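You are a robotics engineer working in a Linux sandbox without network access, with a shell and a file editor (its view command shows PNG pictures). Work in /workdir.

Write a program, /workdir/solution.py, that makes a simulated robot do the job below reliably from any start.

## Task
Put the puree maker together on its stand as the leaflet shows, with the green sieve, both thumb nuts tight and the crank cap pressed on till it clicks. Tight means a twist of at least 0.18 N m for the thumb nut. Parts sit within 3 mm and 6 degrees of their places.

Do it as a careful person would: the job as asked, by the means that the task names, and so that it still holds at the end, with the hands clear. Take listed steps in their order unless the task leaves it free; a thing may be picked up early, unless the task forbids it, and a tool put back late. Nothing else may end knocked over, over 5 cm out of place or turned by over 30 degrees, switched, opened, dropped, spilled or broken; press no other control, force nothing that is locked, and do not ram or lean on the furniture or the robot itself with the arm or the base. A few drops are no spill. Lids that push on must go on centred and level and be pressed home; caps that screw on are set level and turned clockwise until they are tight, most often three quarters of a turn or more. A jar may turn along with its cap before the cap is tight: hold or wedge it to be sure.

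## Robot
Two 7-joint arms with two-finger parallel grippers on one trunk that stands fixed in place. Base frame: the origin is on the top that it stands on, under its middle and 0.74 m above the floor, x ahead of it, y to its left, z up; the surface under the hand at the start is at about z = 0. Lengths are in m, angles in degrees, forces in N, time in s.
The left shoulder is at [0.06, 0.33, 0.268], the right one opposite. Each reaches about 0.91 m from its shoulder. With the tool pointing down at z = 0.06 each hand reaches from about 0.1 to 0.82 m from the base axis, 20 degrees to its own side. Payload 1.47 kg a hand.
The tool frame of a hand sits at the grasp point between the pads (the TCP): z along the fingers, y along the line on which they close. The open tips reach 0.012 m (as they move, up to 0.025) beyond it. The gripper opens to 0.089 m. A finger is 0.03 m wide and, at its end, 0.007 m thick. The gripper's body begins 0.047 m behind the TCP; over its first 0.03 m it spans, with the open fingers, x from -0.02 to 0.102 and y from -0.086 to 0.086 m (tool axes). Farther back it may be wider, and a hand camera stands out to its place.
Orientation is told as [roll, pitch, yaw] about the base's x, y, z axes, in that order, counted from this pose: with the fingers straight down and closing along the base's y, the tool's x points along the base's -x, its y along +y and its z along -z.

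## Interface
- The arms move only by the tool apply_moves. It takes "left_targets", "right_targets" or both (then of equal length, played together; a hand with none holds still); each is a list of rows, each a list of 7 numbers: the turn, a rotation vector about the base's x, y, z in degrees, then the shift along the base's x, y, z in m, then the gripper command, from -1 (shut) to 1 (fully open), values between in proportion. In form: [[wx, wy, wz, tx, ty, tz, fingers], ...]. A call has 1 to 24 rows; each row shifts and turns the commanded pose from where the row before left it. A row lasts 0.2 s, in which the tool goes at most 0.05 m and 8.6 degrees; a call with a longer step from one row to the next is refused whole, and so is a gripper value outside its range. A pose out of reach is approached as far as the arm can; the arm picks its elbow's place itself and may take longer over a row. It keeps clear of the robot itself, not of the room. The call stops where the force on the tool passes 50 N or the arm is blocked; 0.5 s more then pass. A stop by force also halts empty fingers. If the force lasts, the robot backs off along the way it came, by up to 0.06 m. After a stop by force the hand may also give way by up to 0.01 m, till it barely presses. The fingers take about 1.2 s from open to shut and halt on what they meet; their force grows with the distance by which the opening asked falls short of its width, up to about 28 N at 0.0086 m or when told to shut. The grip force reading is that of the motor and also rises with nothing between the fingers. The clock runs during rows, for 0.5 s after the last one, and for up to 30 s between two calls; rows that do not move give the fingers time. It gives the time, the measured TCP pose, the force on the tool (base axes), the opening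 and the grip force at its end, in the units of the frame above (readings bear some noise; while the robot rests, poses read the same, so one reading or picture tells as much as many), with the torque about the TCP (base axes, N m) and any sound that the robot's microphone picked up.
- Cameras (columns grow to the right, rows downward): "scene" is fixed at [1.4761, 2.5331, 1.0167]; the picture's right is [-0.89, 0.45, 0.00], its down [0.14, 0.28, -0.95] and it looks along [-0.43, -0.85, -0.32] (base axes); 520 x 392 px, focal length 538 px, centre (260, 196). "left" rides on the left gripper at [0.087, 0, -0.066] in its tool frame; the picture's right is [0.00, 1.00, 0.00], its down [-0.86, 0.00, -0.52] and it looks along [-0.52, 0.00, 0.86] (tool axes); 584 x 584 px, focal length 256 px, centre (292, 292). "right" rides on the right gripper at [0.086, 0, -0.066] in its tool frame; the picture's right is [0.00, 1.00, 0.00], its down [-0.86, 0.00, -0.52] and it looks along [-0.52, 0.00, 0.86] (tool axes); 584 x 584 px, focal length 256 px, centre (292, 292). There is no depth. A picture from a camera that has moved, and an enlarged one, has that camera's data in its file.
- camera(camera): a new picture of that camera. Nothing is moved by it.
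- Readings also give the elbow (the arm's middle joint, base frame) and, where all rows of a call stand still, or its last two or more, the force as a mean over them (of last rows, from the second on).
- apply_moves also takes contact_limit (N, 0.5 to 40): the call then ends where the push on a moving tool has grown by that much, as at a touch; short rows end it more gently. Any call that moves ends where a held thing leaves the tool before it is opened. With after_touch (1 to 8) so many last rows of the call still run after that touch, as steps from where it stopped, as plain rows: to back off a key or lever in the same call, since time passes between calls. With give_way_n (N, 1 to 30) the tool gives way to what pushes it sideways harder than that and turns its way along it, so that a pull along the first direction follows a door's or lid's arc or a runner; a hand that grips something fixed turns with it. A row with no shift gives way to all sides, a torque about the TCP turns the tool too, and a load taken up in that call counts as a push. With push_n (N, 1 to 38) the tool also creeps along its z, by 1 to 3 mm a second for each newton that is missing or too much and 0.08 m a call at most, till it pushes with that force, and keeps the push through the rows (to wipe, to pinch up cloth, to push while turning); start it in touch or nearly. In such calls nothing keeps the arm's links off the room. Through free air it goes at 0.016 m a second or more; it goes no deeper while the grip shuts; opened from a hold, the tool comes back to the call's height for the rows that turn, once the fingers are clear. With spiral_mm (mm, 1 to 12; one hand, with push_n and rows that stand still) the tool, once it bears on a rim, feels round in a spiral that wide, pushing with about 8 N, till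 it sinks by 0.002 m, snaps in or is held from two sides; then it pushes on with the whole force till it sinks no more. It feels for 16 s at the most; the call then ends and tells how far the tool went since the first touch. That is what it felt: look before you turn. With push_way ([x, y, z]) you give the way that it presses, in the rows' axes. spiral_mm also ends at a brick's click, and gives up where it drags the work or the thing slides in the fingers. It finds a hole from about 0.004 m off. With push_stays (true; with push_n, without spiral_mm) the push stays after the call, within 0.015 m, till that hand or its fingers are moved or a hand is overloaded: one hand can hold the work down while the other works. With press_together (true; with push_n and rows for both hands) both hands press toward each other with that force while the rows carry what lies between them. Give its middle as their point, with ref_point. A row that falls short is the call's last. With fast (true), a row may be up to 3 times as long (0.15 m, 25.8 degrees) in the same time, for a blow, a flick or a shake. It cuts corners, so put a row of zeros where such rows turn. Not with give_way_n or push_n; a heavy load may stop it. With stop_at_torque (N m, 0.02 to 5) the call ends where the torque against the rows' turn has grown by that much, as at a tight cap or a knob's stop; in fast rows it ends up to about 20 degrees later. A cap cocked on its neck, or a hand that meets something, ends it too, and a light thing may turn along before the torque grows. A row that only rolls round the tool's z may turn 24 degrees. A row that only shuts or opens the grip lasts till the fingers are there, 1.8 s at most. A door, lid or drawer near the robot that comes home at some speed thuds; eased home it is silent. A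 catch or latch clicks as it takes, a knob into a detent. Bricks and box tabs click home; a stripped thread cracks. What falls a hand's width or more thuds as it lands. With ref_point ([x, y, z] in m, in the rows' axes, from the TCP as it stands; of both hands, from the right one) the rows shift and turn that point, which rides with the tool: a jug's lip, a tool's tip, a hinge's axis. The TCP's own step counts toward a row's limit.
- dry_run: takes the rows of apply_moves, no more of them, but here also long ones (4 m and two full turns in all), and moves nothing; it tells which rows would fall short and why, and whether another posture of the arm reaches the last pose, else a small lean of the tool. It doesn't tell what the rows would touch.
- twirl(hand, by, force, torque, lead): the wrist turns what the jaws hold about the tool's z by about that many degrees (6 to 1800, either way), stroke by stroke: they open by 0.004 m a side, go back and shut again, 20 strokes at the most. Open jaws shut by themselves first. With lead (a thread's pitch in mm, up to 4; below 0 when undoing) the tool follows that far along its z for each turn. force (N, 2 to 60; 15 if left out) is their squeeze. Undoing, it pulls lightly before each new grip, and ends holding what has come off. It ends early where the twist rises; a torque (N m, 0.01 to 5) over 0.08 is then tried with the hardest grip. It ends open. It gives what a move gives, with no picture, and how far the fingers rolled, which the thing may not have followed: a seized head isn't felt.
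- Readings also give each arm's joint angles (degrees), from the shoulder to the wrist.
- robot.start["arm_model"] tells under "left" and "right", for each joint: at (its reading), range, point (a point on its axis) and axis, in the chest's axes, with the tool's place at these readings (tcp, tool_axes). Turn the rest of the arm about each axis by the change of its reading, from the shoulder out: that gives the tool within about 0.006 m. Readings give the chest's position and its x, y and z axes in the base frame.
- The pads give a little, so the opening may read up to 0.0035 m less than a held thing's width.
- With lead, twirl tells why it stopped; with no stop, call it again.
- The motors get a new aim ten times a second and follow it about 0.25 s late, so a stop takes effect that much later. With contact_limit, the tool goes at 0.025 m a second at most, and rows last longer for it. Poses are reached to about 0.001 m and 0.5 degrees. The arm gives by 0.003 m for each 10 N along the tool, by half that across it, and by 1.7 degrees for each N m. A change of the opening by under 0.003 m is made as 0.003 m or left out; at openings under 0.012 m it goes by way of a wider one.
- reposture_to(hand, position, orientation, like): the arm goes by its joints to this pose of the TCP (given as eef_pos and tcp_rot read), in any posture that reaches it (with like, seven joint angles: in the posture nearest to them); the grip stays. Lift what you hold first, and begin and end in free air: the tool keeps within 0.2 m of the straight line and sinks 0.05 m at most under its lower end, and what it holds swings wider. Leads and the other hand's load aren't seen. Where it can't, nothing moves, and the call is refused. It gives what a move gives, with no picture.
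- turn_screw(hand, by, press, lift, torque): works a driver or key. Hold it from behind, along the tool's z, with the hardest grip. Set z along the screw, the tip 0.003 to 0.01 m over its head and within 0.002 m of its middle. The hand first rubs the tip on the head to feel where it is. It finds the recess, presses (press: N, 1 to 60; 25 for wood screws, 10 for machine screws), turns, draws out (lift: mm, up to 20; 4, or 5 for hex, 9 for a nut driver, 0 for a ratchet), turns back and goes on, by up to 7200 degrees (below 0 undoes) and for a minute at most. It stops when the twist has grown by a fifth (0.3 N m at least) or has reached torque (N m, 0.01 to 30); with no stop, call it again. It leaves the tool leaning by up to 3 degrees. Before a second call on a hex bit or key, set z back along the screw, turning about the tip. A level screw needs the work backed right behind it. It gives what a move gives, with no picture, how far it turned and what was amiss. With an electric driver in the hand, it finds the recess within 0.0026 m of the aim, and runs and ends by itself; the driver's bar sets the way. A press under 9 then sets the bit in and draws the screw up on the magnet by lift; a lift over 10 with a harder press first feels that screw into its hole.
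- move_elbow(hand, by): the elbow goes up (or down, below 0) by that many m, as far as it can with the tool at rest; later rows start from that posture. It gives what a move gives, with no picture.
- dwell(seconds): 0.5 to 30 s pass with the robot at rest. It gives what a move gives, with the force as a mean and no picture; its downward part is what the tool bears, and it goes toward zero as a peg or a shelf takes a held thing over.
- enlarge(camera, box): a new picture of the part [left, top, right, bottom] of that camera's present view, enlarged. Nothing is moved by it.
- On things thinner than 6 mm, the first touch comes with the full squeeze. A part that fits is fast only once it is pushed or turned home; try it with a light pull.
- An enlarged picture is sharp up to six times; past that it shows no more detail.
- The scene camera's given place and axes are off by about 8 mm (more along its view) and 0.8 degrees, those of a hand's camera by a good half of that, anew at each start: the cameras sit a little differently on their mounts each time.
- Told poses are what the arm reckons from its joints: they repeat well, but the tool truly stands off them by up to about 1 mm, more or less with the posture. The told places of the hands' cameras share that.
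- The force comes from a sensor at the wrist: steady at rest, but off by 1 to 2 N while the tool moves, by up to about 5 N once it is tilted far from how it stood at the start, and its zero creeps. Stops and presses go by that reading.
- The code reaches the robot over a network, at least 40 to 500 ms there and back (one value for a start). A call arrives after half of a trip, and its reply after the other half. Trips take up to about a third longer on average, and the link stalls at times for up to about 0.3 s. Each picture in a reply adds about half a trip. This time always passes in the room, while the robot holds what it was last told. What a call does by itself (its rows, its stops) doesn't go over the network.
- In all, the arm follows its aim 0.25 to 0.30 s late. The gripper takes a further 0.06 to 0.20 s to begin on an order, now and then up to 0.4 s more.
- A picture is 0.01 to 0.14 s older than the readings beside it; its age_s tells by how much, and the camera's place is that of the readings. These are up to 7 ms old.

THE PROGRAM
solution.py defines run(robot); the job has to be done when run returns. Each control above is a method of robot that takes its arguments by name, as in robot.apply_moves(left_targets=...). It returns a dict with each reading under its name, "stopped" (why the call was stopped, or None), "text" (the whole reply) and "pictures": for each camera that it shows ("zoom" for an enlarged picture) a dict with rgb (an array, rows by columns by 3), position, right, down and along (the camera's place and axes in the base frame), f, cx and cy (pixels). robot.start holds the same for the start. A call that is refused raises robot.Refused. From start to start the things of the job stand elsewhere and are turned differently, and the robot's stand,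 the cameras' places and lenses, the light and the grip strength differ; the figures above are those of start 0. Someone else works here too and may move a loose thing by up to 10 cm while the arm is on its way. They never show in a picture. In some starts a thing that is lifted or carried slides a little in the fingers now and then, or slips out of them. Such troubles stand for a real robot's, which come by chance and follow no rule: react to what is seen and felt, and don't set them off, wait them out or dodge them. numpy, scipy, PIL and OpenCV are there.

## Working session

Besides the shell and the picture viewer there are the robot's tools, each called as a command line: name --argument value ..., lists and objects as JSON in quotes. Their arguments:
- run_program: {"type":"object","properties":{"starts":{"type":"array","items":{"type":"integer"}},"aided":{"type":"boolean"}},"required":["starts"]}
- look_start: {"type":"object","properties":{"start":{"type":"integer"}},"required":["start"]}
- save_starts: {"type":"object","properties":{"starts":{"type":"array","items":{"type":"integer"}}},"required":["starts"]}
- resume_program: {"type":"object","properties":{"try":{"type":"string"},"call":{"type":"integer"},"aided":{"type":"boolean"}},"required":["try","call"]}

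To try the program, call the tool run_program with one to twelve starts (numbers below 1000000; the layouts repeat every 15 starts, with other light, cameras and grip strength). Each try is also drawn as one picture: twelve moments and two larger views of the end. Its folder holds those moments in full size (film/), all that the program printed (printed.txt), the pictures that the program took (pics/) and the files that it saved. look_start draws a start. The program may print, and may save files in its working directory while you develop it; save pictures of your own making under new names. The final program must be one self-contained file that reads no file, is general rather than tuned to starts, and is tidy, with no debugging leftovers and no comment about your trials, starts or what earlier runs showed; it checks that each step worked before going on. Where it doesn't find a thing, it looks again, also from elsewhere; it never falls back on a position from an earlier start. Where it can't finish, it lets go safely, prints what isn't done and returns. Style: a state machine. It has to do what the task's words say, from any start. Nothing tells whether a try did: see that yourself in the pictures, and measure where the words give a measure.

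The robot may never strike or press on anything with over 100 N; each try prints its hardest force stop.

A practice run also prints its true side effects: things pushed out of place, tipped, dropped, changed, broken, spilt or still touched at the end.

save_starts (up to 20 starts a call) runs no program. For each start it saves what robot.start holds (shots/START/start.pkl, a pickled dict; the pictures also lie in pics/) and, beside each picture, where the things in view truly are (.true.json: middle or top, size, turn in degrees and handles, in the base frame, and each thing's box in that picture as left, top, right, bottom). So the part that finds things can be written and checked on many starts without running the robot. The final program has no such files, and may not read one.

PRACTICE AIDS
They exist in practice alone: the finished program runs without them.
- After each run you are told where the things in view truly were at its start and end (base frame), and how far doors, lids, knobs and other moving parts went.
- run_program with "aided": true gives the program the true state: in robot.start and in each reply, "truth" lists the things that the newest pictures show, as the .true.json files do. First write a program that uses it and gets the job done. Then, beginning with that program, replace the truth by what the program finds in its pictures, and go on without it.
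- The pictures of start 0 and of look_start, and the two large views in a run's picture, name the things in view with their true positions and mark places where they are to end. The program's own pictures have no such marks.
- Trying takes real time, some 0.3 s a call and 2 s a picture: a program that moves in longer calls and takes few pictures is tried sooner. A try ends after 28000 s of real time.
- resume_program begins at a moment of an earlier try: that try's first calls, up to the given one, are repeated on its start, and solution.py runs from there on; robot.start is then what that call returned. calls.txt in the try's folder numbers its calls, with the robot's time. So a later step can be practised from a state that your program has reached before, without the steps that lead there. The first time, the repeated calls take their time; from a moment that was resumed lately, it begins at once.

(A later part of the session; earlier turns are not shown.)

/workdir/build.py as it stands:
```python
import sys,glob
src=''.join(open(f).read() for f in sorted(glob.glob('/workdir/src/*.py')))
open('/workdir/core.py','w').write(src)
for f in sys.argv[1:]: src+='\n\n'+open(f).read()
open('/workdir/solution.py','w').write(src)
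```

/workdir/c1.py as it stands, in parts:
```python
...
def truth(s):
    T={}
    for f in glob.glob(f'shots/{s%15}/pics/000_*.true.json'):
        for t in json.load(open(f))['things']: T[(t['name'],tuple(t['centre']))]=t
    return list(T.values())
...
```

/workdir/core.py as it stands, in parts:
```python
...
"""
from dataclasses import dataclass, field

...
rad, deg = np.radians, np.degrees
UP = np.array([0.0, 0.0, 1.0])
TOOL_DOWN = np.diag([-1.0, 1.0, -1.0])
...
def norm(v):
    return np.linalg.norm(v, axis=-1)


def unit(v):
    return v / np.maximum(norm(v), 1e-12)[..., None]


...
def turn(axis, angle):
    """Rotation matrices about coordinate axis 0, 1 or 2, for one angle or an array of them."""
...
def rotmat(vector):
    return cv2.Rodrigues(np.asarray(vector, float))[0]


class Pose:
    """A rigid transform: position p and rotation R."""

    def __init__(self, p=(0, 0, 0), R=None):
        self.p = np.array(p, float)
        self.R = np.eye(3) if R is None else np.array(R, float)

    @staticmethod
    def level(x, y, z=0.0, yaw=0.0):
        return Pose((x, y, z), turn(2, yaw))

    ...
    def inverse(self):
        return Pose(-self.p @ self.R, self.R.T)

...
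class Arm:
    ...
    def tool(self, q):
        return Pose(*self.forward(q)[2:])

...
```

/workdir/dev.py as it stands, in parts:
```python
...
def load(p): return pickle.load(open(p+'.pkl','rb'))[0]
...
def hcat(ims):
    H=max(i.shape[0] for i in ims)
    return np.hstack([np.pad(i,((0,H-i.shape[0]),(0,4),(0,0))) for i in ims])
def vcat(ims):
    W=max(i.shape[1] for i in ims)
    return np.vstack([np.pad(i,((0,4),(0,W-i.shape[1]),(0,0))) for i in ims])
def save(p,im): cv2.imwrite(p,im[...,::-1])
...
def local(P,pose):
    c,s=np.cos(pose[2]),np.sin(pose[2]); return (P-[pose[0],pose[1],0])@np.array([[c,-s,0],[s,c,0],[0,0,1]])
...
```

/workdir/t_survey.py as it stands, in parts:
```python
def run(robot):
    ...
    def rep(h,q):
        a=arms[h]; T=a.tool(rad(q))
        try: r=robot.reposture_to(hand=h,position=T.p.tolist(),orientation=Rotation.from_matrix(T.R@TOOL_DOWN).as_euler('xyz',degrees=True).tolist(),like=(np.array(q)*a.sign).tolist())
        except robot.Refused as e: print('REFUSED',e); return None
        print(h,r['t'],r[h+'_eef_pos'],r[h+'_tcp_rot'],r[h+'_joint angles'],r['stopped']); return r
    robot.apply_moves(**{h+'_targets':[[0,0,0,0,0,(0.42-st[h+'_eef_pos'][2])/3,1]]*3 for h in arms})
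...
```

View /workdir/tmp/a.png

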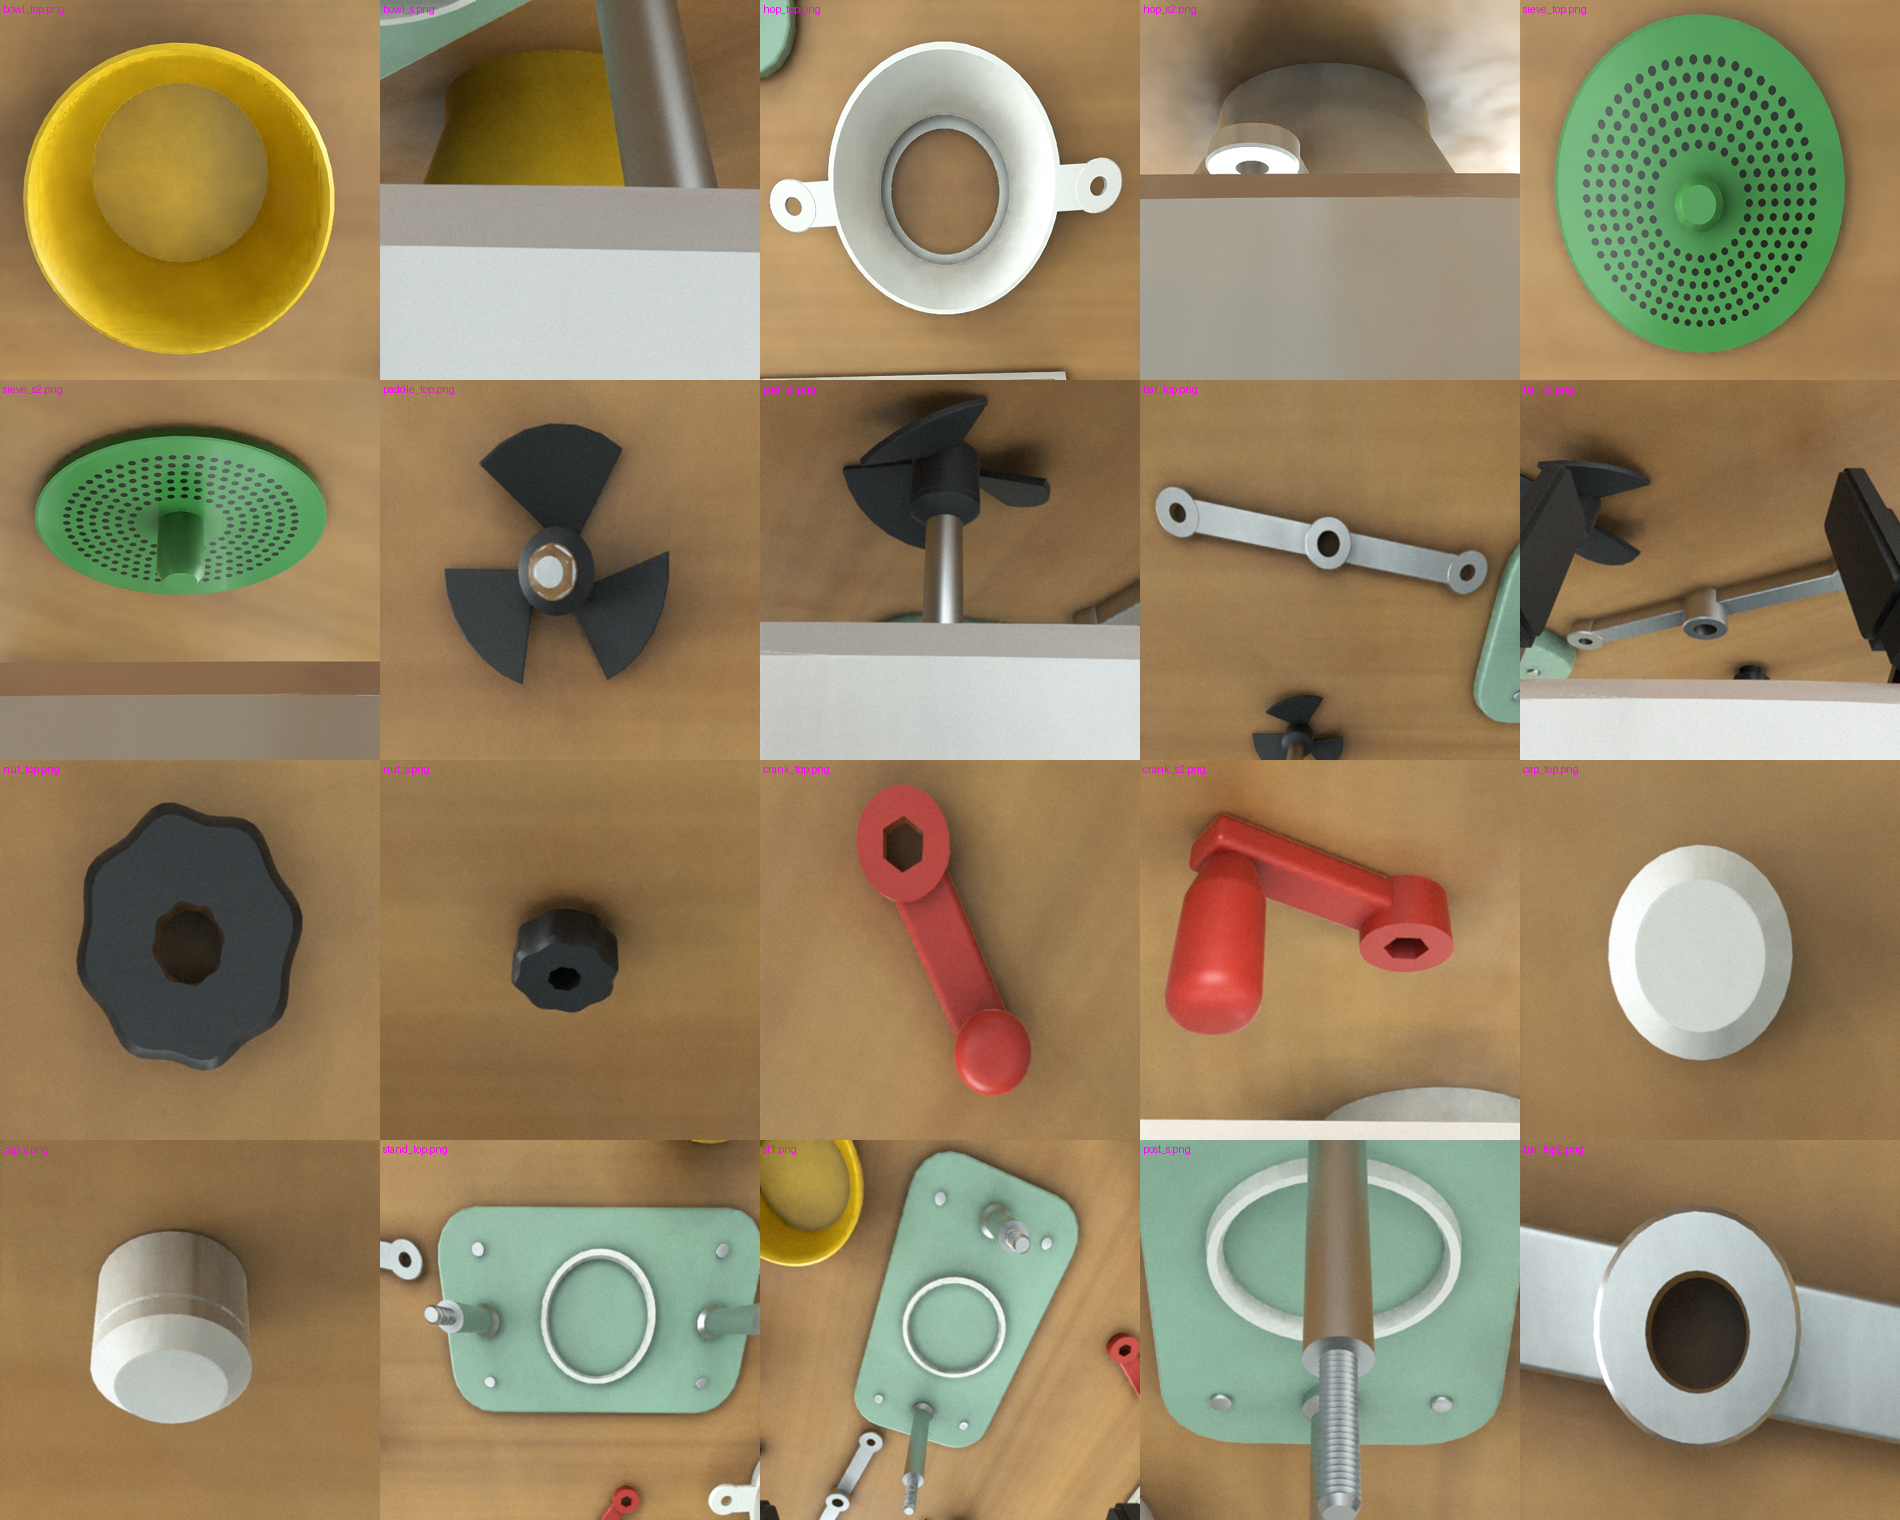

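```bash
cd /workdir && cat > src/c_shape.py <<'E'


# ---------------------------------------------------------------- shapes

CELL = 0.0025
FAR, ALL, NEAR = -1, 0, 1
# Colour weights under which a face is brighter than what lies around it.
YELLOW, GREEN, RED, WHITE = (0.5, 0.5, -1.2), (-1, 1, 0), (1, -1.2, 0), (0, 0, 1)
STEEL, BLACK, PALE = (-0.3, 0, 1), (-0.5, -0.5, 0), (1, 0, 0)


def arc(radius, z, angles, x=0.0, y=0.0):
    return np.stack(np.broadcast_arrays(x + radius * np.cos(angles), y + radius * np.sin(angles), z), 1)


def disc(radius, z, x=0.0, y=0.0, sides=None):
    """A polygon whose sides touch the circle, the first of them facing +x."""
    sides = sides or 4 * int(np.clip(radius / 0.002, 4, 18))
    return arc(radius / np.cos(np.pi / sides), z, (np.arange(sides) - 0.5) * 2 * np.pi / sides, x, y)


def hole(*args, **options):
    return disc(*args, **options)[::-1]


def slab(x0, x1, half_width, z, corner=0.0):
    quarter = np.linspace(0, np.pi / 2, 4 if corner else 1)
    w = half_width - corner
    centres = [(x1 - corner, w), (x0 + corner, w), (x0 + corner, -w), (x1 - corner, -w)]
    return np.concatenate([arc(corner, z, quarter + k * np.pi / 2, *c) for k, c in enumerate(centres)])


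@dataclass
class Solid:
    """A convex prism under a counter-clockwise outline; a clockwise outline is a hole.

    Its top edge shows in the given tone on the side named by rim, its lower edge if foot is set.
    """
    top: np.ndarray
    low: float = 0.0
    tone: tuple = None
    rim: int = FAR
    foot: bool = False

    @property
    def filled(self):
        return cv2.contourArea(self.top[:, :2].astype(np.float32), oriented=True) > 0

    @property
    def corners(self):
        return np.r_[self.top, self.top * (1, 1, 0) + self.low * UP]

    def border(self):
        """Points along the outline and the outward normals there."""
        sides = np.roll(self.top, -1, 0) - self.top
        spacing = np.clip(norm(sides).sum() / 24, 0.001, 0.008)
        counts = np.maximum(1, np.round(norm(sides) / spacing)).astype(int)
        shares = np.concatenate([(np.arange(n) + 0.5) / n for n in counts])
        sides = np.repeat(sides, counts, 0)
        return np.repeat(self.top, counts, 0) + shares[:, None] * sides, unit(np.cross(sides, UP))

    def covers(self, points):
        outline = (1000 * self.top[:, :2]).astype(np.float32)
        inside = [cv2.pointPolygonTest(outline, tuple(1000 * p[:2]), True) > -0.5 for p in points]
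        return np.array(inside) & (points[:, 2] > self.low - 0.001) & (points[:, 2] < self.top[:, 2].max() + 0.001)


class Shape:
    """The model of a thing: its colour, its repeat angle (0 if round), and the solids it is made of."""

    def __init__(self, colour, level, repeat, *solids):
        self.colour, self.level, self.repeat = colour, level, rad(repeat)
        self.solids = [solid for solid in solids if solid.filled]
        self.cloud = np.concatenate([solid.border()[0] for solid in self.solids])
        self.radius, self.height = norm(self.cloud[:, :2]).max(), self.cloud[:, 2].max()
        edges = [np.zeros((0, 10))]
        for solid in solids:
            if solid.tone is None:
                continue
            points, normals = solid.border()
            for line, side in [(points, solid.rim)] + solid.foot * [(points * (1, 1, 0) + solid.low * UP, NEAR)]:
                free = np.ones(len(line), bool)
                for other in self.solids:
                    if other is not solid and solid.filled:
                        free &= ~other.covers(line)
                edges.append(np.c_[line, normals, np.tile((*solid.tone, side), (len(line), 1))][free])
        self.points, self.normals, self.tones, self.sides = np.split(np.concatenate(edges), [3, 6, 9], 1)
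        steps = int(np.ceil(self.repeat * self.radius / 0.008))
        self.templates = [(yaw, self.template(yaw)) for yaw in np.linspace(0, self.repeat, steps, False)]
        self.templates = self.templates or [(0.0, self.template(0.0))]

    def template(self, yaw):
        """A kernel that answers to the thing's plan on a bare surround."""
        half = int(self.radius / CELL) + 6
        plan = np.zeros((2 * half + 1, 2 * half + 1), np.uint8)
        for solid in self.solids:
            cells = (solid.top @ turn(2, yaw).T)[:, :2] / CELL + half
            cv2.fillPoly(plan, [np.round(16 * cells).astype(np.int32)], 1, shift=4)
        inside = cv2.distanceTransform(plan, cv2.DIST_L2, 3) > 1.2
        away = cv2.distanceTransform(1 - plan, cv2.DIST_L2, 3)
        around = (away > 1.2) & (away < 4.5)
        return (inside / inside.sum() - around / around.sum()).astype(np.float32) / 2


POST, STUD_TIP = 0.085, 0.1428
ENDS = (-POST, POST)
LOBES = np.linspace(0, 2 * np.pi, 48, False)
SWEEP = np.linspace(0, 1, 7)

STAND = Shape(
    "mint", 0.012, 180,
    Solid(slab(-0.1148, 0.1148, 0.0648, 0.011, 0.02), 0, GREEN),
    Solid(disc(0.0422, 0.0176), 0.012, PALE), Solid(hole(0.038, 0.0176), 0.012, PALE),
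    *(Solid(disc(0.0042, 0.0134, x, y), 0.012, (1, -1, 0), foot=True) for x in ENDS for y in (-0.042, 0.042)),
    *(Solid(disc(0.0074, 0.1117, x), 0.012, WHITE, NEAR) for x in ENDS),
    *(Solid(disc(0.004, STUD_TIP, x), 0.1117) for x in ENDS))
BOWL = Shape("yellow", 0.045, 0, Solid(disc(0.0495, 0.052), 0, YELLOW))
HOPPER = Shape(
    "light", 0.05, 180,
    Solid(disc(0.064, 0.05), 0, WHITE), Solid(slab(-POST, POST, 0.011, 0.05), 0.044, WHITE),
    *(Solid(disc(0.013, 0.05, x), 0.044, WHITE, ALL) for x in ENDS),
    *(Solid(hole(0.0045, 0.05, x), 0.044, WHITE, ALL) for x in ENDS))
SIEVE, COARSE_SIEVE = (
    Shape(colour, 0.003, 0, Solid(disc(0.041, 0.003), 0, tone, foot=True), Solid(disc(0.0065, 0.018)))
    for colour, tone in (("green", GREEN), ("red", RED)))
PADDLE = Shape(
    "dark", 0.012, 120,
    *(Solid(np.r_[arc(0.037, 0.003 + 0.014 * SWEEP, rad(k + 70 * SWEEP)),
                  arc(0.008, np.array([0.017, 0.003]), rad([k + 70, k]))], 0, BLACK, ALL) for k in (0, 120, 240)),
    Solid(disc(0.012, 0.021)), Solid(disc(0.0055, 0.076)), Solid(disc(0.0027, 0.088), 0.076, STEEL, ALL))
BAR = Shape(
    "light", 0.007, 180,
    Solid(slab(-POST, POST, 0.0075, 0.0065), 0, STEEL, ALL),
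    Solid(disc(0.0122, 0.016), 0, STEEL, ALL), Solid(hole(0.0062, 0.016), 0, STEEL, ALL),
    *(Solid(disc(0.0113, 0.007, x), 0, STEEL, ALL) for x in ENDS),
    *(Solid(hole(0.0045, 0.007, x), 0, STEEL, ALL) for x in ENDS))
NUT = Shape("dark", 0.01, 45, Solid(arc(0.0136 + 0.0006 * np.cos(8 * LOBES), 0.016, LOBES), 0.001, BLACK, foot=True))
CRANK = Shape(
    "red", 0.012, 360,
    Solid(disc(0.012, 0.012), 0, RED, foot=True), Solid(hole(0.0051, 0.012, sides=6), 0, (1, 0, 0), ALL),
    Solid(slab(0, 0.06, 0.008, 0.0065), 0, RED, foot=True),
    Solid(disc(0.0095, 0.035, 0.052), 0.007, RED), Solid(disc(0.005, 0.04, 0.052), 0.035))
CAP = Shape("light", 0.015, 0, Solid(disc(0.0115, 0.0155), 0, WHITE), Solid(disc(0.008, 0.019), 0.0155))
CROCK = Shape("blue", 0.075, 0, Solid(disc(0.073, 0.085)))
E
cat > src/d_view.py <<'E'


# ---------------------------------------------------------------- seeing

WOOD = np.array([147.0, 110.0, 74.5], np.float32)
CUBE = np.array([(x, y, z) for x in (0, 1) for y in (0, 1) for z in (0, 1)])


def ramp(x, zero, one):
    return np.clip((x - zero) / (one - zero), 0, 1)


def tip_depth(width):
    """How far the fingertips reach beyond the TCP at an opening."""
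    return np.interp(width, [0, 0.011, 0.027, 0.045, 0.068, 0.089], [0.0247, 0.0253, 0.0252, 0.0238, 0.0197, 0.0124])


def gripper_boxes(width):
    """The fingers and the body as boxes (lowest and highest corner) in the tool frame."""
    w, tip = width / 2, tip_depth(width)
    finger = np.array([[(-0.015, w, -0.05), (0.015, w + 0.007, tip)],
                       [(-0.015, w, -0.05), (0.015, w + 0.013, tip - 0.009)],
                       [(-0.017, w, -0.05), (0.017, w + 0.03, tip - 0.038)],
                       [(-0.02, w, -0.06), (0.02, w + 0.046, tip - 0.052)]])
    body = [[(-0.03, -0.052, -0.15), (0.032, 0.052, -0.047)]]
    return np.concatenate([finger, np.sort(finger * (1, -1, 1), 1), body])


class View:
    """One picture of a hand camera."""

    def __init__(self, picture, hand):
        axes = np.c_[picture["right"], picture["down"], picture["along"]]
        self.told = Pose(picture["position"], Rotation.from_matrix(axes).as_matrix())
        self.f, self.centre = picture["f"], np.array([picture["cx"], picture["cy"]]) - 0.5
        self.raw = cv2.GaussianBlur(np.asarray(picture["rgb"], np.float32), (0, 0), 0.8)
        self.hand, self.tool, self.width, self.q = hand, hand.pose, hand.width, hand.q

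    @property
    def camera(self):
        return self.told @ self.hand.mount

    def pixels(self, local):
        return self.centre + self.f * local[..., :2] / np.maximum(local[..., 2:], 0.004)

    def project(self, points):
        return self.pixels(self.camera.inverse()(points))

    def sample(self, image, pixels):
        pixels = pixels.astype(np.float32)
        return cv2.remap(image, pixels[..., 0], pixels[..., 1], cv2.INTER_LINEAR)

    def cover(self, mask, points, margin=2):
        """Clear the mask where the convex hull of the points shows."""
        pixels = self.project(points).clip(-20000, 20000)
        hull = cv2.convexHull(np.round(pixels).astype(np.int32))
        cv2.fillConvexPoly(mask, hull, 0)
        cv2.polylines(mask, [hull], True, 0, 2 * margin)

    def open_part(self):
        """A mask of the pixels that the gripper does not hide."""
        mask = np.ones(self.raw.shape[:2], np.float32)
        for low, high in gripper_boxes(self.width):
            high = np.maximum(high, (-1, -1, -0.047))
            low = np.maximum(low, (-1, -1, -0.07))
            self.cover(mask, self.tool(low + CUBE * (high - low)), 4)
        return mask

    @cached_property
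    def colours(self):
        """How much each pixel belongs to each class of colour."""
        rgb = self.raw * self.hand.gain
        log, light = np.log(rgb + 8), rgb.mean(2)
        a, b = log[..., 0] - log[..., 1], log[..., 2] - log[..., 1]
        found = {
            "yellow": ramp(b, -0.65, -0.9) * ramp(a, -0.2, -0.05),
            "red": ramp(a, 0.42, 0.6),
            "green": ramp(a, -0.1, -0.3) * ramp(b, -0.15, -0.23),
            "mint": ramp(a, -0.11, -0.19) * ramp(b, -0.25, -0.17) * ramp(b, 0.1, 0.02) * ramp(light, 55, 75),
            "blue": ramp(b - a, 0.2, 0.4) * ramp(b, 0.05, 0.12)}
        plain = 1 - np.max(list(found.values()), 0)
        warm = ramp(a - b, 0.2, 0.45)
        found["dark"] = plain * np.maximum((1 - warm) * ramp(light, 105, 80), ramp(light, 55, 40))
        found["light"] = plain * (1 - warm) * ramp(light, 80, 105)
        found["wood"] = plain * warm * ramp(light, 40, 55)
        return found

    def edges(self, shape, local, reach, mask):
        """Search across the shape's visible edges, the shape standing at `local` in the camera frame.

        Gives the model points, the edge pixels, their normals, and where an edge was found.
        """
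        points, normals = local(shape.points), shape.normals @ local.R.T
        facing = -(unit(points) * normals).sum(1)
        pixels = self.pixels(points)
        along = unit(self.pixels(points + 1e-4 * np.cross(local.R[:, 2], normals)) - pixels)
        across = along[:, ::-1] * (1, -1)
        across *= np.sign(((self.pixels(points + 1e-4 * normals) - pixels) * across).sum(1))[:, None]
        span = np.clip(reach * self.f / np.median(points[:, 2]), 3, 60)
        steps = np.arange(-span - 1, span + 1.1, 0.5)
        usable = (shape.sides[:, 0] * facing > -0.03) & (self.sample(mask, pixels[None])[0] > 0.99)
        lines = pixels[:, None] + across[:, None] * steps[:, None]
        colours = sum(self.sample(self.raw, lines + k * along[:, None]) for k in (-1.5, 0, 1.5)) / 3
        profile = (colours * self.hand.gain * shape.tones[:, None]).sum(2)
        clear = self.sample(mask, lines) > 0.99
        drop = (profile[:, :-4] - profile[:, 4:]) * clear[:, :-4] * clear[:, 4:]
        steps, rows = steps[2:-2], np.arange(len(points))
        best = np.argmax(drop * np.exp(-0.5 * (steps / span) ** 2), 1).clip(1, len(steps) - 2)
        a, b, c = (drop[rows, best + k] for k in (-1, 0, 1))
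        offset = steps[best] + 0.5 * np.clip((c - a) / np.maximum(2 * (2 * b - a - c), 1e-6), -1, 1)
        return shape.points[usable], (pixels + across * offset[:, None])[usable], across[usable], b[usable] > 5


def fit(shape, views, place, spread, reaches):
    """Fit the parameters x of place(x, view), the shape's pose in that view's camera frame.

    They start at 0 with the given spread.  Gives them, and the share of the edges that agree.
    """
    x, spread = np.zeros(len(spread)), np.array(spread)
    masks = [view.open_part() for view in views]
    for reach in reaches:
        found = [view.edges(shape, place(x, view), reach, mask) for view, mask in zip(views, masks)]
        strong = np.concatenate([edges[3] for edges in found])
        if strong.sum() < 10:
            return x, 0.0
        scale = np.concatenate([np.full(len(edges[0]), place(x, view).p[2] / view.f)
                                for view, edges in zip(views, found)])

        def misses(x):
            return scale * np.concatenate([((view.pixels(place(x, view)(points)) - at) * normals).sum(1)
                                           for view, (points, at, normals, _) in zip(views, found)])

        noise = np.maximum(0.5 * scale, 0.0001)
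        for _ in range(4):
            miss = misses(x)
            slope = np.stack([(misses(x + 1e-3 * step) - miss) / 1e-3 for step in np.diag(spread)], 1)
            weight = strong / noise ** 2 / (1 + (miss / np.maximum(noise, reach / 4)) ** 2) ** 2
            weight *= 30 * len(views) / strong.sum()
            x = x - spread * np.linalg.solve(slope.T * weight @ slope + np.eye(len(x)),
                                             slope.T * weight @ miss + x / spread)
    return x, np.mean(strong & (abs(misses(x)) < 3 * noise + 0.0001))


def nudge(x):
    """The pose given by a shift and a rotation vector."""
    return Pose(x[:3], rotmat(x[3:6]))


def locate(shape, views, guess, spread=(0.01, 0.01, 1e-6, 1e-6, 1e-6, 0.3),
           reaches=(0.006, 0.003, 0.0015, 0.0007, 0.0005)):
    """A shape's pose near a guess, and the share of its edges that agree."""
    spread = np.array(spread) * (1, 1, 1, 1, 1, 1 if shape.repeat else 1e-6)
    x, quality = fit(shape, views, lambda x, view: view.camera.inverse() @ guess @ nudge(x), spread, reaches)
    return guess @ nudge(x), quality


def match(shape, view, mask, middle, half):
    """The best score and pose of a shape lying on the table within a square about a point."""
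    steps = np.arange(-half - shape.radius - 0.015, half + shape.radius + 0.015, CELL)
    grid = np.stack(np.broadcast_arrays(middle[0] + steps, middle[1] + steps[:, None], shape.level), -1)
    pixels = view.project(grid)
    plan = view.sample((view.colours[shape.colour] - view.colours["wood"]) * mask, pixels)
    allowed = (abs(grid - middle)[..., :2] <= half).all(2)
    best = 0.0, Pose()
    if plan.max() > 0.5:
        for yaw, template in shape.templates:
            scores = cv2.filter2D(plan, -1, template, borderType=cv2.BORDER_CONSTANT) * allowed
            cell = np.unravel_index(scores.argmax(), scores.shape)
            if scores[cell] > best[0]:
                best = scores[cell], Pose.level(*grid[cell][:2], 0, yaw)
    return best
E
sed -i 's/^from dataclasses import dataclass, field/from dataclasses import dataclass, field\nfrom functools import cached_property/' src/a_base.py
cat > off.py <<'E'
# offline helpers on top of core
import pickle,json,glob,time
from core import *
from dev import hcat,vcat,save
np.set_printoptions(precision=4,suppress=True,linewidth=170)
class FH:
    def __init__(s,side): s.side=side; s.mount=Pose(); s.gain=np.ones(3,np.float32); s.q=None
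def mkview(pic,rd,h):
    h.pose=Pose(rd[h.side+'_eef_pos'],Rotation.from_euler('xyz',rd[h.side+'_tcp_rot'],degrees=True).as_matrix()@TOOL_DOWN); h.width=rd[h.side+'_width']
    h.q=rad(rd[h.side+'_joint angles'])
    v=View(pic,h); v.rgb=pic['rgb']; return v
def truth(s):
    T={}
    for f in glob.glob(f'shots/{s%15}/pics/000_*.true.json'):
        for t in json.load(open(f))['things']: T[(t['name'],tuple(t['centre']))]=t
    return list(T.values())
def draw(view,shape,pose,reach=0.0007,im=None):
    im=view.rgb.copy() if im is None else im
    m=view.open_part(); loc=view.camera.inverse()@pose
    for c in cv2.findContours((m<.5).astype(np.uint8),cv2.RETR_LIST,cv2.CHAIN_APPROX_SIMPLE)[0]: cv2.polylines(im,[c],True,(0,255,255),1)
    pts,at,n,ok=view.edges(shape,loc,reach,m); px=view.pixels(loc(pts)); r=abs(((px-at)*n).sum(1))
    for p,a,o,e in zip(px,at,ok,r):
        cv2.circle(im,tuple(np.round(p*4).astype(int)),6,(0,0,255) if o and e<1.5+.0001*view.f/loc.p[2] else (255,0,255),-1,cv2.LINE_AA,2)
    return im
E
cat > o1.py <<'E'
from off import *
p=pickle.load(open('tmp/p13.pkl','rb'))
H={'R':FH('right'),'L':FH('left')}
for k in H: H[k].mount=Pose(p[k][3:],rotmat(-p[k][:3]))
def V(n,k):
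    f=glob.glob(f'runs/00[34]_start13/{n}.pkl')[0]; pic,rd=pickle.load(open(f,'rb')); return mkview(pic,rd,H[k])
L=Pose.level
cases=[(BOWL,['bowl_top'],'L',L(.093,.167)),(HOPPER,['hop_top'],'L',L(.353,.301,0,rad(-87))),(SIEVE,['sieve_top','sieve_s2'],'L',L(.213,.404)),
(PADDLE,['paddle_top','paddle_s'],'R',L(.284,-.116,0,rad(149))),(BAR,['bar_top','bar_top2'],'R',L(.179,-.118,0,rad(80))),(NUT,['nut_top','nut_s'],'R',L(.46,-.139,0,rad(-78))),
(CRANK,['crank_top','crank_s2'],'R',L(.396-.0247*np.cos(rad(-33)),.124-.0247*np.sin(rad(-33)),0,rad(-33))),(CAP,['cap_top','cap_s'],'R',L(.394,-.303)),(STAND,['stand_top','st1'],'R',L(.23,.105,0,rad(90)))]
if __name__=='__main__':
  ims=[]
  for sh,ns,k,g in cases:
    for n in ns:
        v=V(n,k); t=time.time(); P,q=locate(sh,[v],g); print(n,P.p[:2],round(deg(P.yaw),1),round(q,2),round(time.time()-t,2)); ims.append(cv2.resize(draw(v,sh,P),(470,470),interpolation=cv2.INTER_AREA))
  save('tmp/a.png',vcat([hcat(ims[i:i+4]) for i in range(0,len(ims),4)]))
E
python3 build.py && python3 o1.py
```

```text
bowl_top [0.0927 0.1681] -0.0 0.64 0.01
hop_top [0.3534 0.3009] -86.7 0.99 0.01
sieve_top [0.2136 0.4042] 0.0 1.0 0.01
sieve_s2 [0.2138 0.4051] -0.0 0.65 0.01
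paddle_top [ 0.2784 -0.1198] 152.8 0.0 0.01
paddle_s [ 0.2838 -0.1178] 143.7 0.0 0.01
bar_top [ 0.1798 -0.1186] 80.5 0.93 0.01
bar_top2 [ 0.1799 -0.1187] 80.4 0.84 0.02
nut_top [ 0.4607 -0.139 ] -77.6 1.0 0.01
nut_s [ 0.4609 -0.1384] -77.9 0.78 0.01
crank_top [0.374  0.1376] -32.6 0.8 0.01
crank_s2 [0.3741 0.1376] -31.0 0.73 0.01
cap_top [ 0.3954 -0.3033] 0.0 1.0 0.01
cap_s [ 0.3957 -0.3034] 0.0 0.91 0.01
stand_top [0.2299 0.105 ] 90.2 0.92 0.03
st1 [0.2297 0.1052] 90.2 0.9 0.02
```

View /workdir/tmp/a.png

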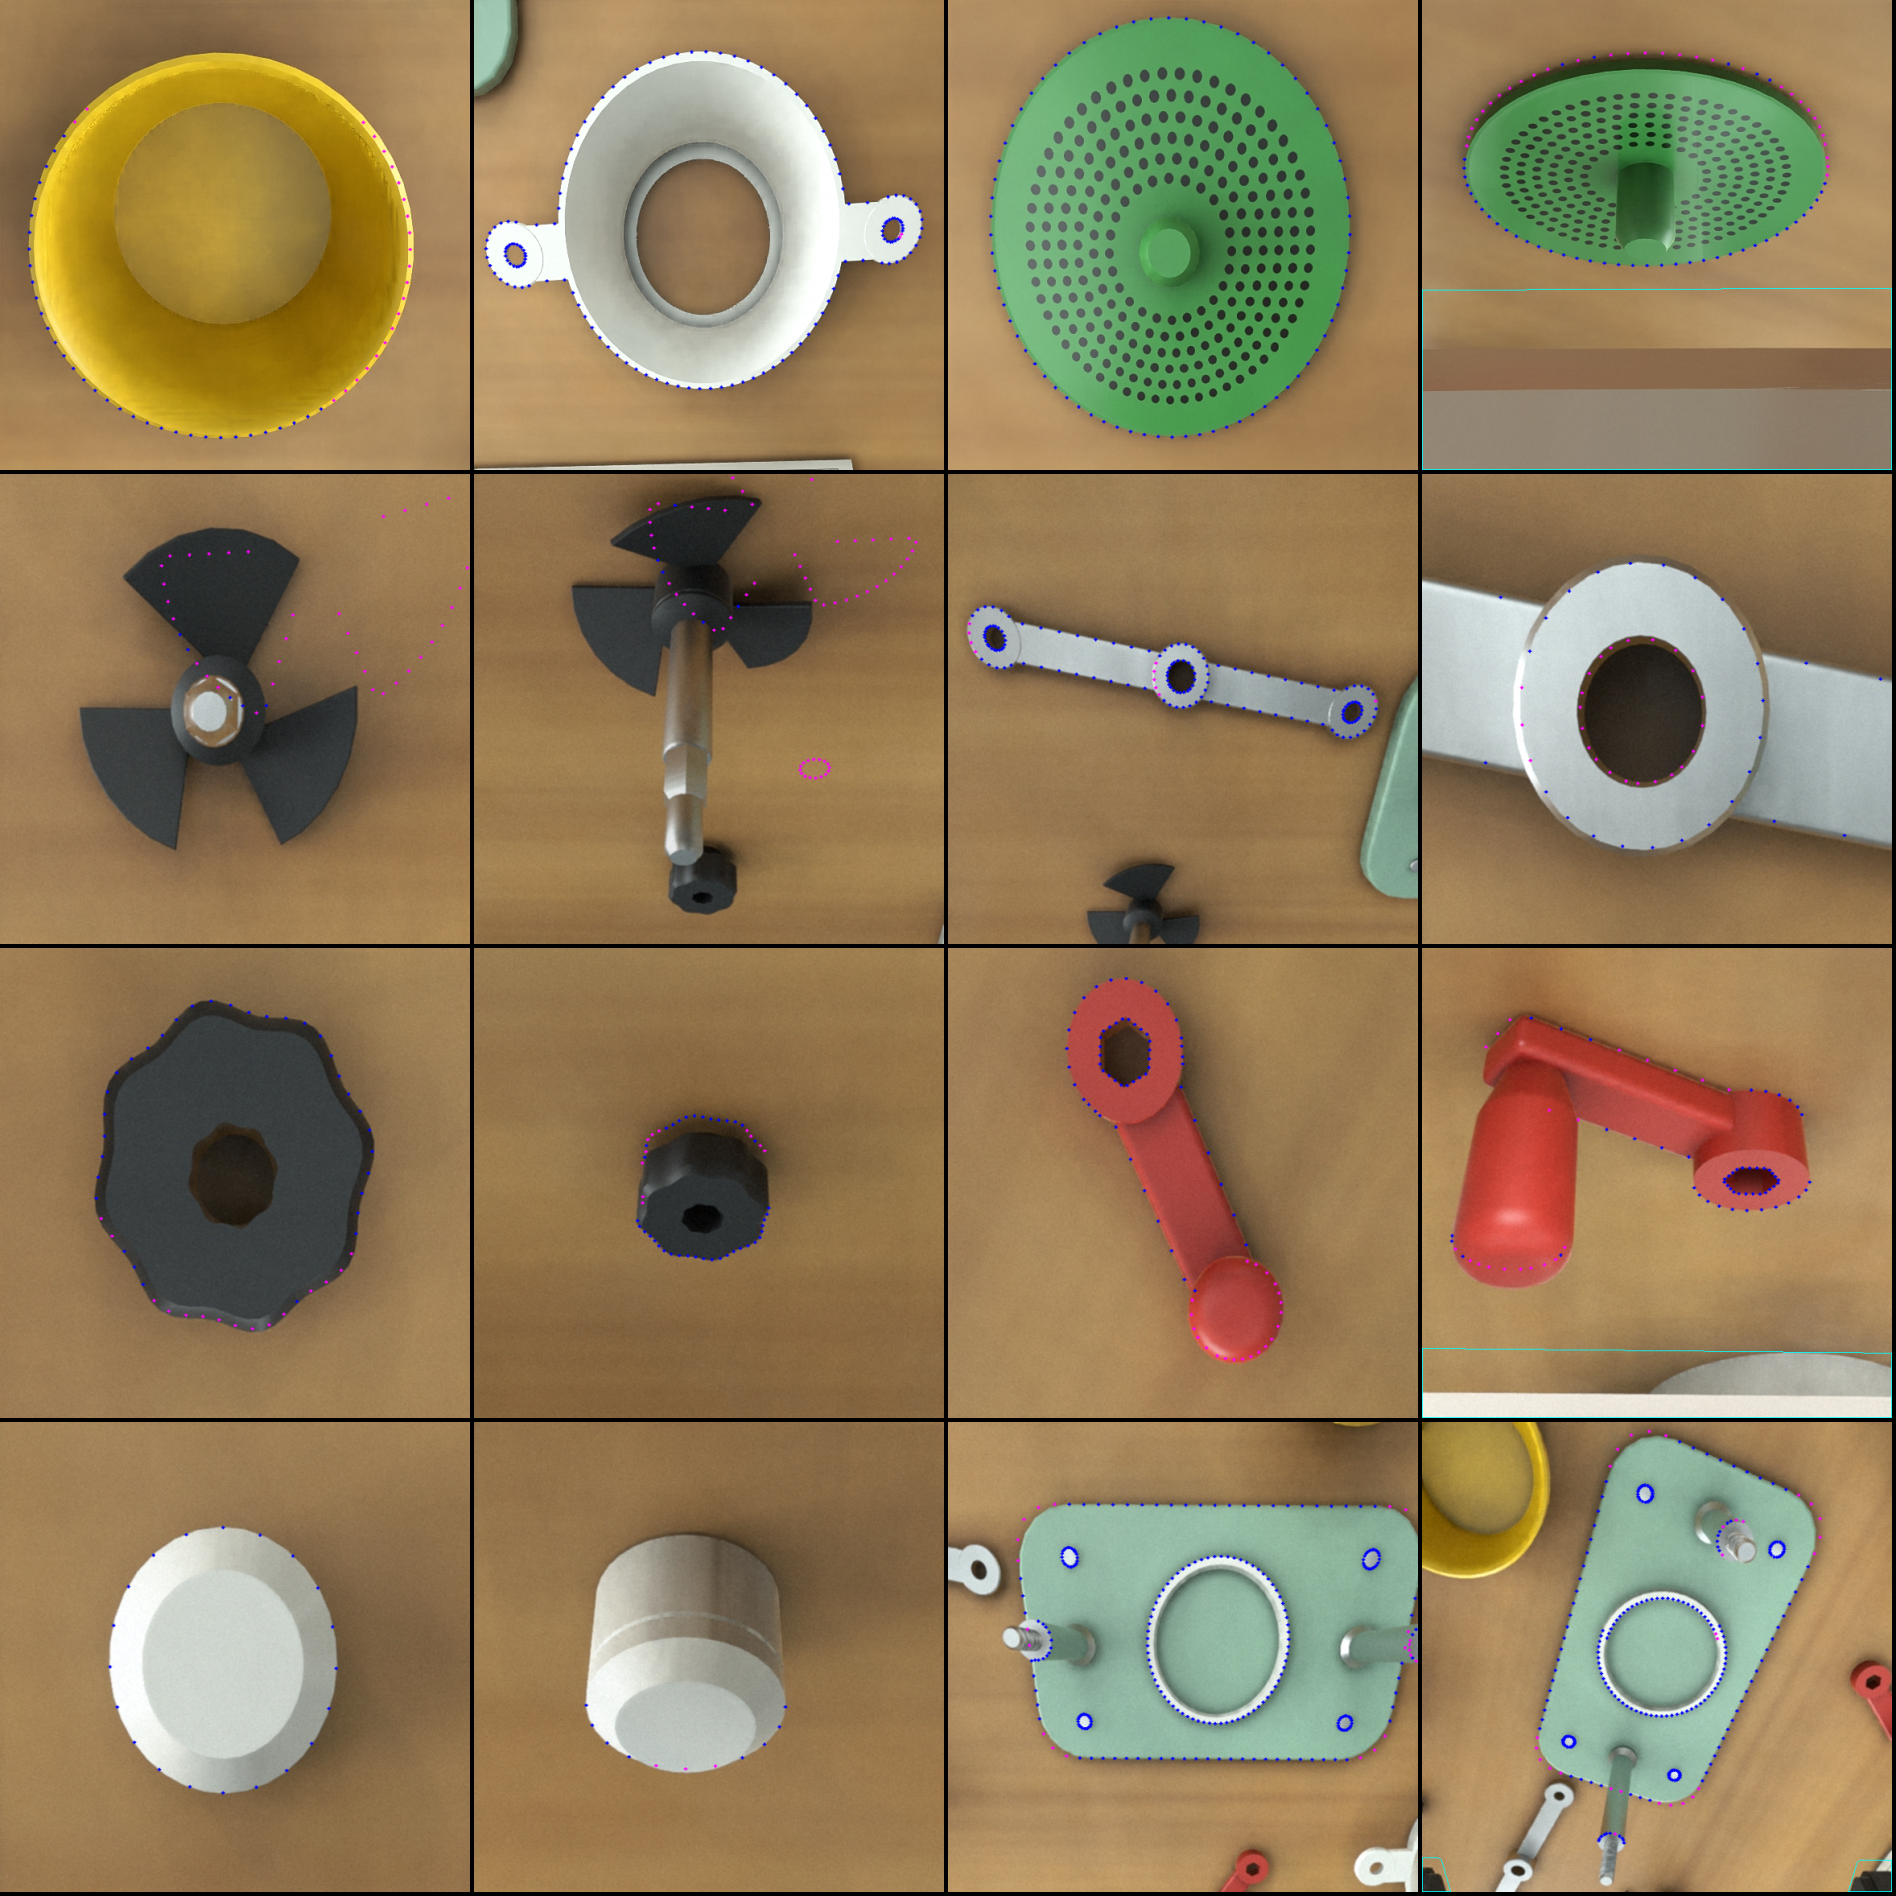

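```bash
cd /workdir && cat > dims.py <<'E'
from off import *
from scipy.optimize import least_squares
def refine(shape,obs,verbose=True,reach=.0012,extra=None):
    """obs: list of (views,pose). fits dr,dz of each edge group"""
    key=np.c_[shape.tones,shape.sides,np.round(shape.points[:,2],4) if extra is None else 0*shape.points[:,2], np.sign(np.round(np.cross(np.gradient(shape.normals,axis=0),shape.normals)[:,2],3))*0]
    g=shape.group; G=g.max()+1; idx={tuple(p):i for i,p in enumerate(shape.points)}
    data=[]
    for k,(views,P) in enumerate(obs):
        for v in views:
            pts,at,n,ok=v.edges(shape,v.camera.inverse()@P,reach,v.open_part()); i=np.array([idx[tuple(p)] for p in pts],int)
            data.append((k,v,i[ok],at[ok],n[ok],(v.camera.inverse()@P).p[2]/v.f))
    def res(x):
        pts=shape.points+x[g][:,None]*shape.normals+x[G+g][:,None]*UP
        out=[]
        for k,v,i,at,n,sc in data:
            y=x[2*G+3*k:2*G+3*k+3]; P=obs[k][1]@Pose.level(y[0],y[1],0,y[2]*20)
            out.append(((v.project(P(pts[i]))-at)*n).sum(1)*sc/1e-4)
        return np.concatenate(out+[x/2e-3])
    r=least_squares(res,np.zeros(2*G+3*len(obs)),loss='cauchy',f_scale=1.5,x_scale=1e-3); x=r.x
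    for j in range(G):
        P=shape.points[g==j]; n=sum((g[d[2]]==j).sum() for d in data)
        print(' grp',j,'c',np.round(P.mean(0),4),'r',round(norm(P[:,:2]-P[:,:2].mean(0)).mean(),4),'side',shape.sides[g==j][0],'n',n,'dr %.2f dz %.2f'%(x[j]*1e3,x[G+j]*1e3))
    print(' med res mm',np.median(abs(r.fun))*.1)
def groups(shape):
    d=norm(np.diff(shape.points,axis=0)); 
    key=np.c_[shape.tones,shape.sides,np.round(shape.points[:,2],5)]
    ch=(abs(np.diff(key,axis=0)).sum(1)>0)|(np.diff(np.round(norm(shape.points[:,:2]-np.c_[np.where(abs(shape.points[:,0])>.068,np.sign(shape.points[:,0])*.085,0),0*d[:1].repeat(len(d)+1)]),4))!=0)&(d>0.003)&False
    _,g=np.unique(np.c_[key,np.round(shape.hole)],axis=0,return_inverse=True); shape.group=g.ravel()
def prep(shape):
    c=np.where(abs(shape.points[:,:1])>.07,np.sign(shape.points[:,:1])*.085,0)*np.array([1,0,0])
    inward=((shape.points-c)*shape.normals).sum(1)<0
    shape.hole=inward*1+2*(c[:,0]!=0)+4*((abs(shape.normals[:,0])<1e-6)&(abs(shape.points[:,0])>.015)&(abs(shape.points[:,0])<.077))
    groups(shape)
E
python3 - <<'E'
import re
s=open('/workdir/src/c_shape.py').read()
s=s.replace("4 * int(np.clip(radius / 0.002, 4, 18))","4 * int(np.clip(radius / 0.0015, 4, 18))")
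s=s.replace("0.011, 0.02), 0, GREEN","0.011, 0.025), 0, GREEN").replace("disc(0.0495, 0.052)","disc(0.05, 0.052)")
s=s.replace("Solid(disc(0.041, 0.003), 0, tone, foot=True)","Solid(disc(0.041, 0.003), 0, tone)")
s=s.replace("0.016, LOBES), 0.001, BLACK, foot=True)","0.016, LOBES), 0.005, BLACK, foot=True)").replace("disc(0.0095, 0.035, 0.052)","disc(0.0095, 0.037, 0.052)")
open('/workdir/src/c_shape.py','w').write(s)
E
python3 build.py; cat > o2.py <<'E'
from o1 import *
from dims import *
cases[3]=(PADDLE,['paddle_top','paddle_s'],'R',L(.312,-.139,0,rad(149)))
cases[4]=(BAR,['bar_top','bar_top2','bar_s2'],'R',cases[4][3])
cases[1]=(HOPPER,['hop_top','hop_top_w','hop_s'],'L',cases[1][3])
cases[2]=(SIEVE,['sieve_top','sieve_s','sieve_s2'],'L',cases[2][3])
for sh,ns,k,g in cases[:8]:
    vs=[V(n,k) for n in ns]; P,q=locate(sh,vs[:1],g); print(ns,P.p,deg(P.yaw),q)
    if sh is not PADDLE: prep(sh); refine(sh,[(vs,P)],reach=.0015)
sh,ns,k,g=cases[3]; vs=[V(n,k) for n in ns]; P,q=locate(sh,vs[:1],g)
save('tmp/a.png',hcat([draw(v,sh,P) for v in vs]))
E
python3 o2.py
```

```text
['bowl_top'] [ 0.0931  0.1677 -0.    ] 6.266151154974434e-14 1.0
 grp 0 c [0.    0.    0.052] r 0.05 side [-1.] n 57 dr -0.05 dz 0.01
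 med res mm 0.03008623167268497
['hop_top', 'hop_top_w', 'hop_s'] [0.3534 0.3009 0.    ] -86.73139382525473 0.9871794871794872
 grp 0 c [-0.   -0.    0.05] r 0.064 side [-1.] n 160 dr 0.10 dz 0.03
 grp 1 c [0.   0.   0.05] r 0.0657 side [-1.] n 10 dr 0.06 dz -0.43
 grp 2 c [0.   0.   0.05] r 0.0737 side [-1.] n 10 dr 0.02 dz -0.33
 grp 3 c [-0.    0.    0.05] r 0.0912 side [0.] n 88 dr 0.04 dz -0.77
 grp 4 c [-0.0003 -0.0001  0.05  ] r 0.0851 side [0.] n 95 dr 0.03 dz -0.03
 med res mm 0.08112761084164302
['sieve_top', 'sieve_s', 'sieve_s2'] [ 0.2136  0.4042 -0.    ] 1.0559514612345052e-13 1.0
 grp 0 c [-0.    -0.     0.003] r 0.041 side [-1.] n 163 dr -0.10 dz -0.36
 med res mm 0.07044033222162763
['paddle_top', 'paddle_s'] [ 0.3131 -0.1421 -0.    ] 148.18699202372002 0.4268292682926829
['bar_top', 'bar_top2', 'bar_s2'] [ 0.1798 -0.1186  0.    ] 80.46380049209559 0.9181286549707602
 grp 0 c [-0.      0.      0.0065] r 0.0413 side [0.] n 63 dr 0.14 dz 0.14
 grp 1 c [0.     0.     0.0065] r 0.0732 side [0.] n 8 dr 0.28 dz 0.30
 grp 2 c [ 0.    -0.     0.007] r 0.0888 side [0.] n 63 dr 0.22 dz 0.48
 grp 3 c [-0.0003 -0.0001  0.007 ] r 0.0851 side [0.] n 66 dr 0.12 dz 0.53
 grp 4 c [-0.     0.     0.016] r 0.0122 side [0.] n 92 dr 0.18 dz -0.20
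 grp 5 c [-0.0005 -0.0005  0.016 ] r 0.0062 side [0.] n 61 dr -0.11 dz -0.44
 med res mm 0.11381248306731746
['nut_top', 'nut_s'] [ 0.4607 -0.139   0.    ] -77.55860402538352 0.9791666666666666
 grp 0 c [-0.    -0.     0.016] r 0.0136 side [-1.] n 75 dr 0.11 dz 0.25
 grp 1 c [-0.    -0.     0.005] r 0.0136 side [1.] n 23 dr -0.58 dz 0.63
 med res mm 0.07246425211420503
['crank_top', 'crank_s2'] [ 0.374   0.1376 -0.    ] -32.571528048216514 0.8214285714285714
 grp 0 c [0.01   0.     0.0065] r 0.008 side [-1.] n 3 dr -0.12 dz 0.43
 grp 1 c [0.03   0.     0.0065] r 0.012 side [-1.] n 14 dr -0.09 dz 0.39
 grp 2 c [-0.     0.     0.012] r 0.012 side [-1.] n 40 dr -0.03 dz -0.06
 grp 3 c [ 0.0586 -0.      0.037 ] r 0.0064 side [-1.] n 15 dr 0.40 dz 0.29
 grp 4 c [0.0454 0.     0.037 ] r 0.0064 side [-1.] n 14 dr 0.56 dz 0.85
 grp 5 c [ 0.052 -0.     0.037] r 0.0095 side [-1.] n 3 dr 0.56 dz 0.87
 grp 6 c [ 0.0038 -0.      0.    ] r 0.018 side [1.] n 18 dr -0.11 dz -0.02
 grp 7 c [0.0367 0.     0.    ] r 0.0147 side [1.] n 8 dr 0.82 dz 1.90
 grp 8 c [-0.     0.     0.012] r 0.0054 side [0.] n 48 dr 0.02 dz -0.02
 med res mm 0.030925793644523504
['cap_top', 'cap_s'] [ 0.3954 -0.3033  0.    ] -1.2867772694303973e-14 1.0
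 grp 0 c [-0.     -0.      0.0155] r 0.0115 side [-1.] n 43 dr 0.01 dz 0.24
 med res mm 0.02605234408023939
```

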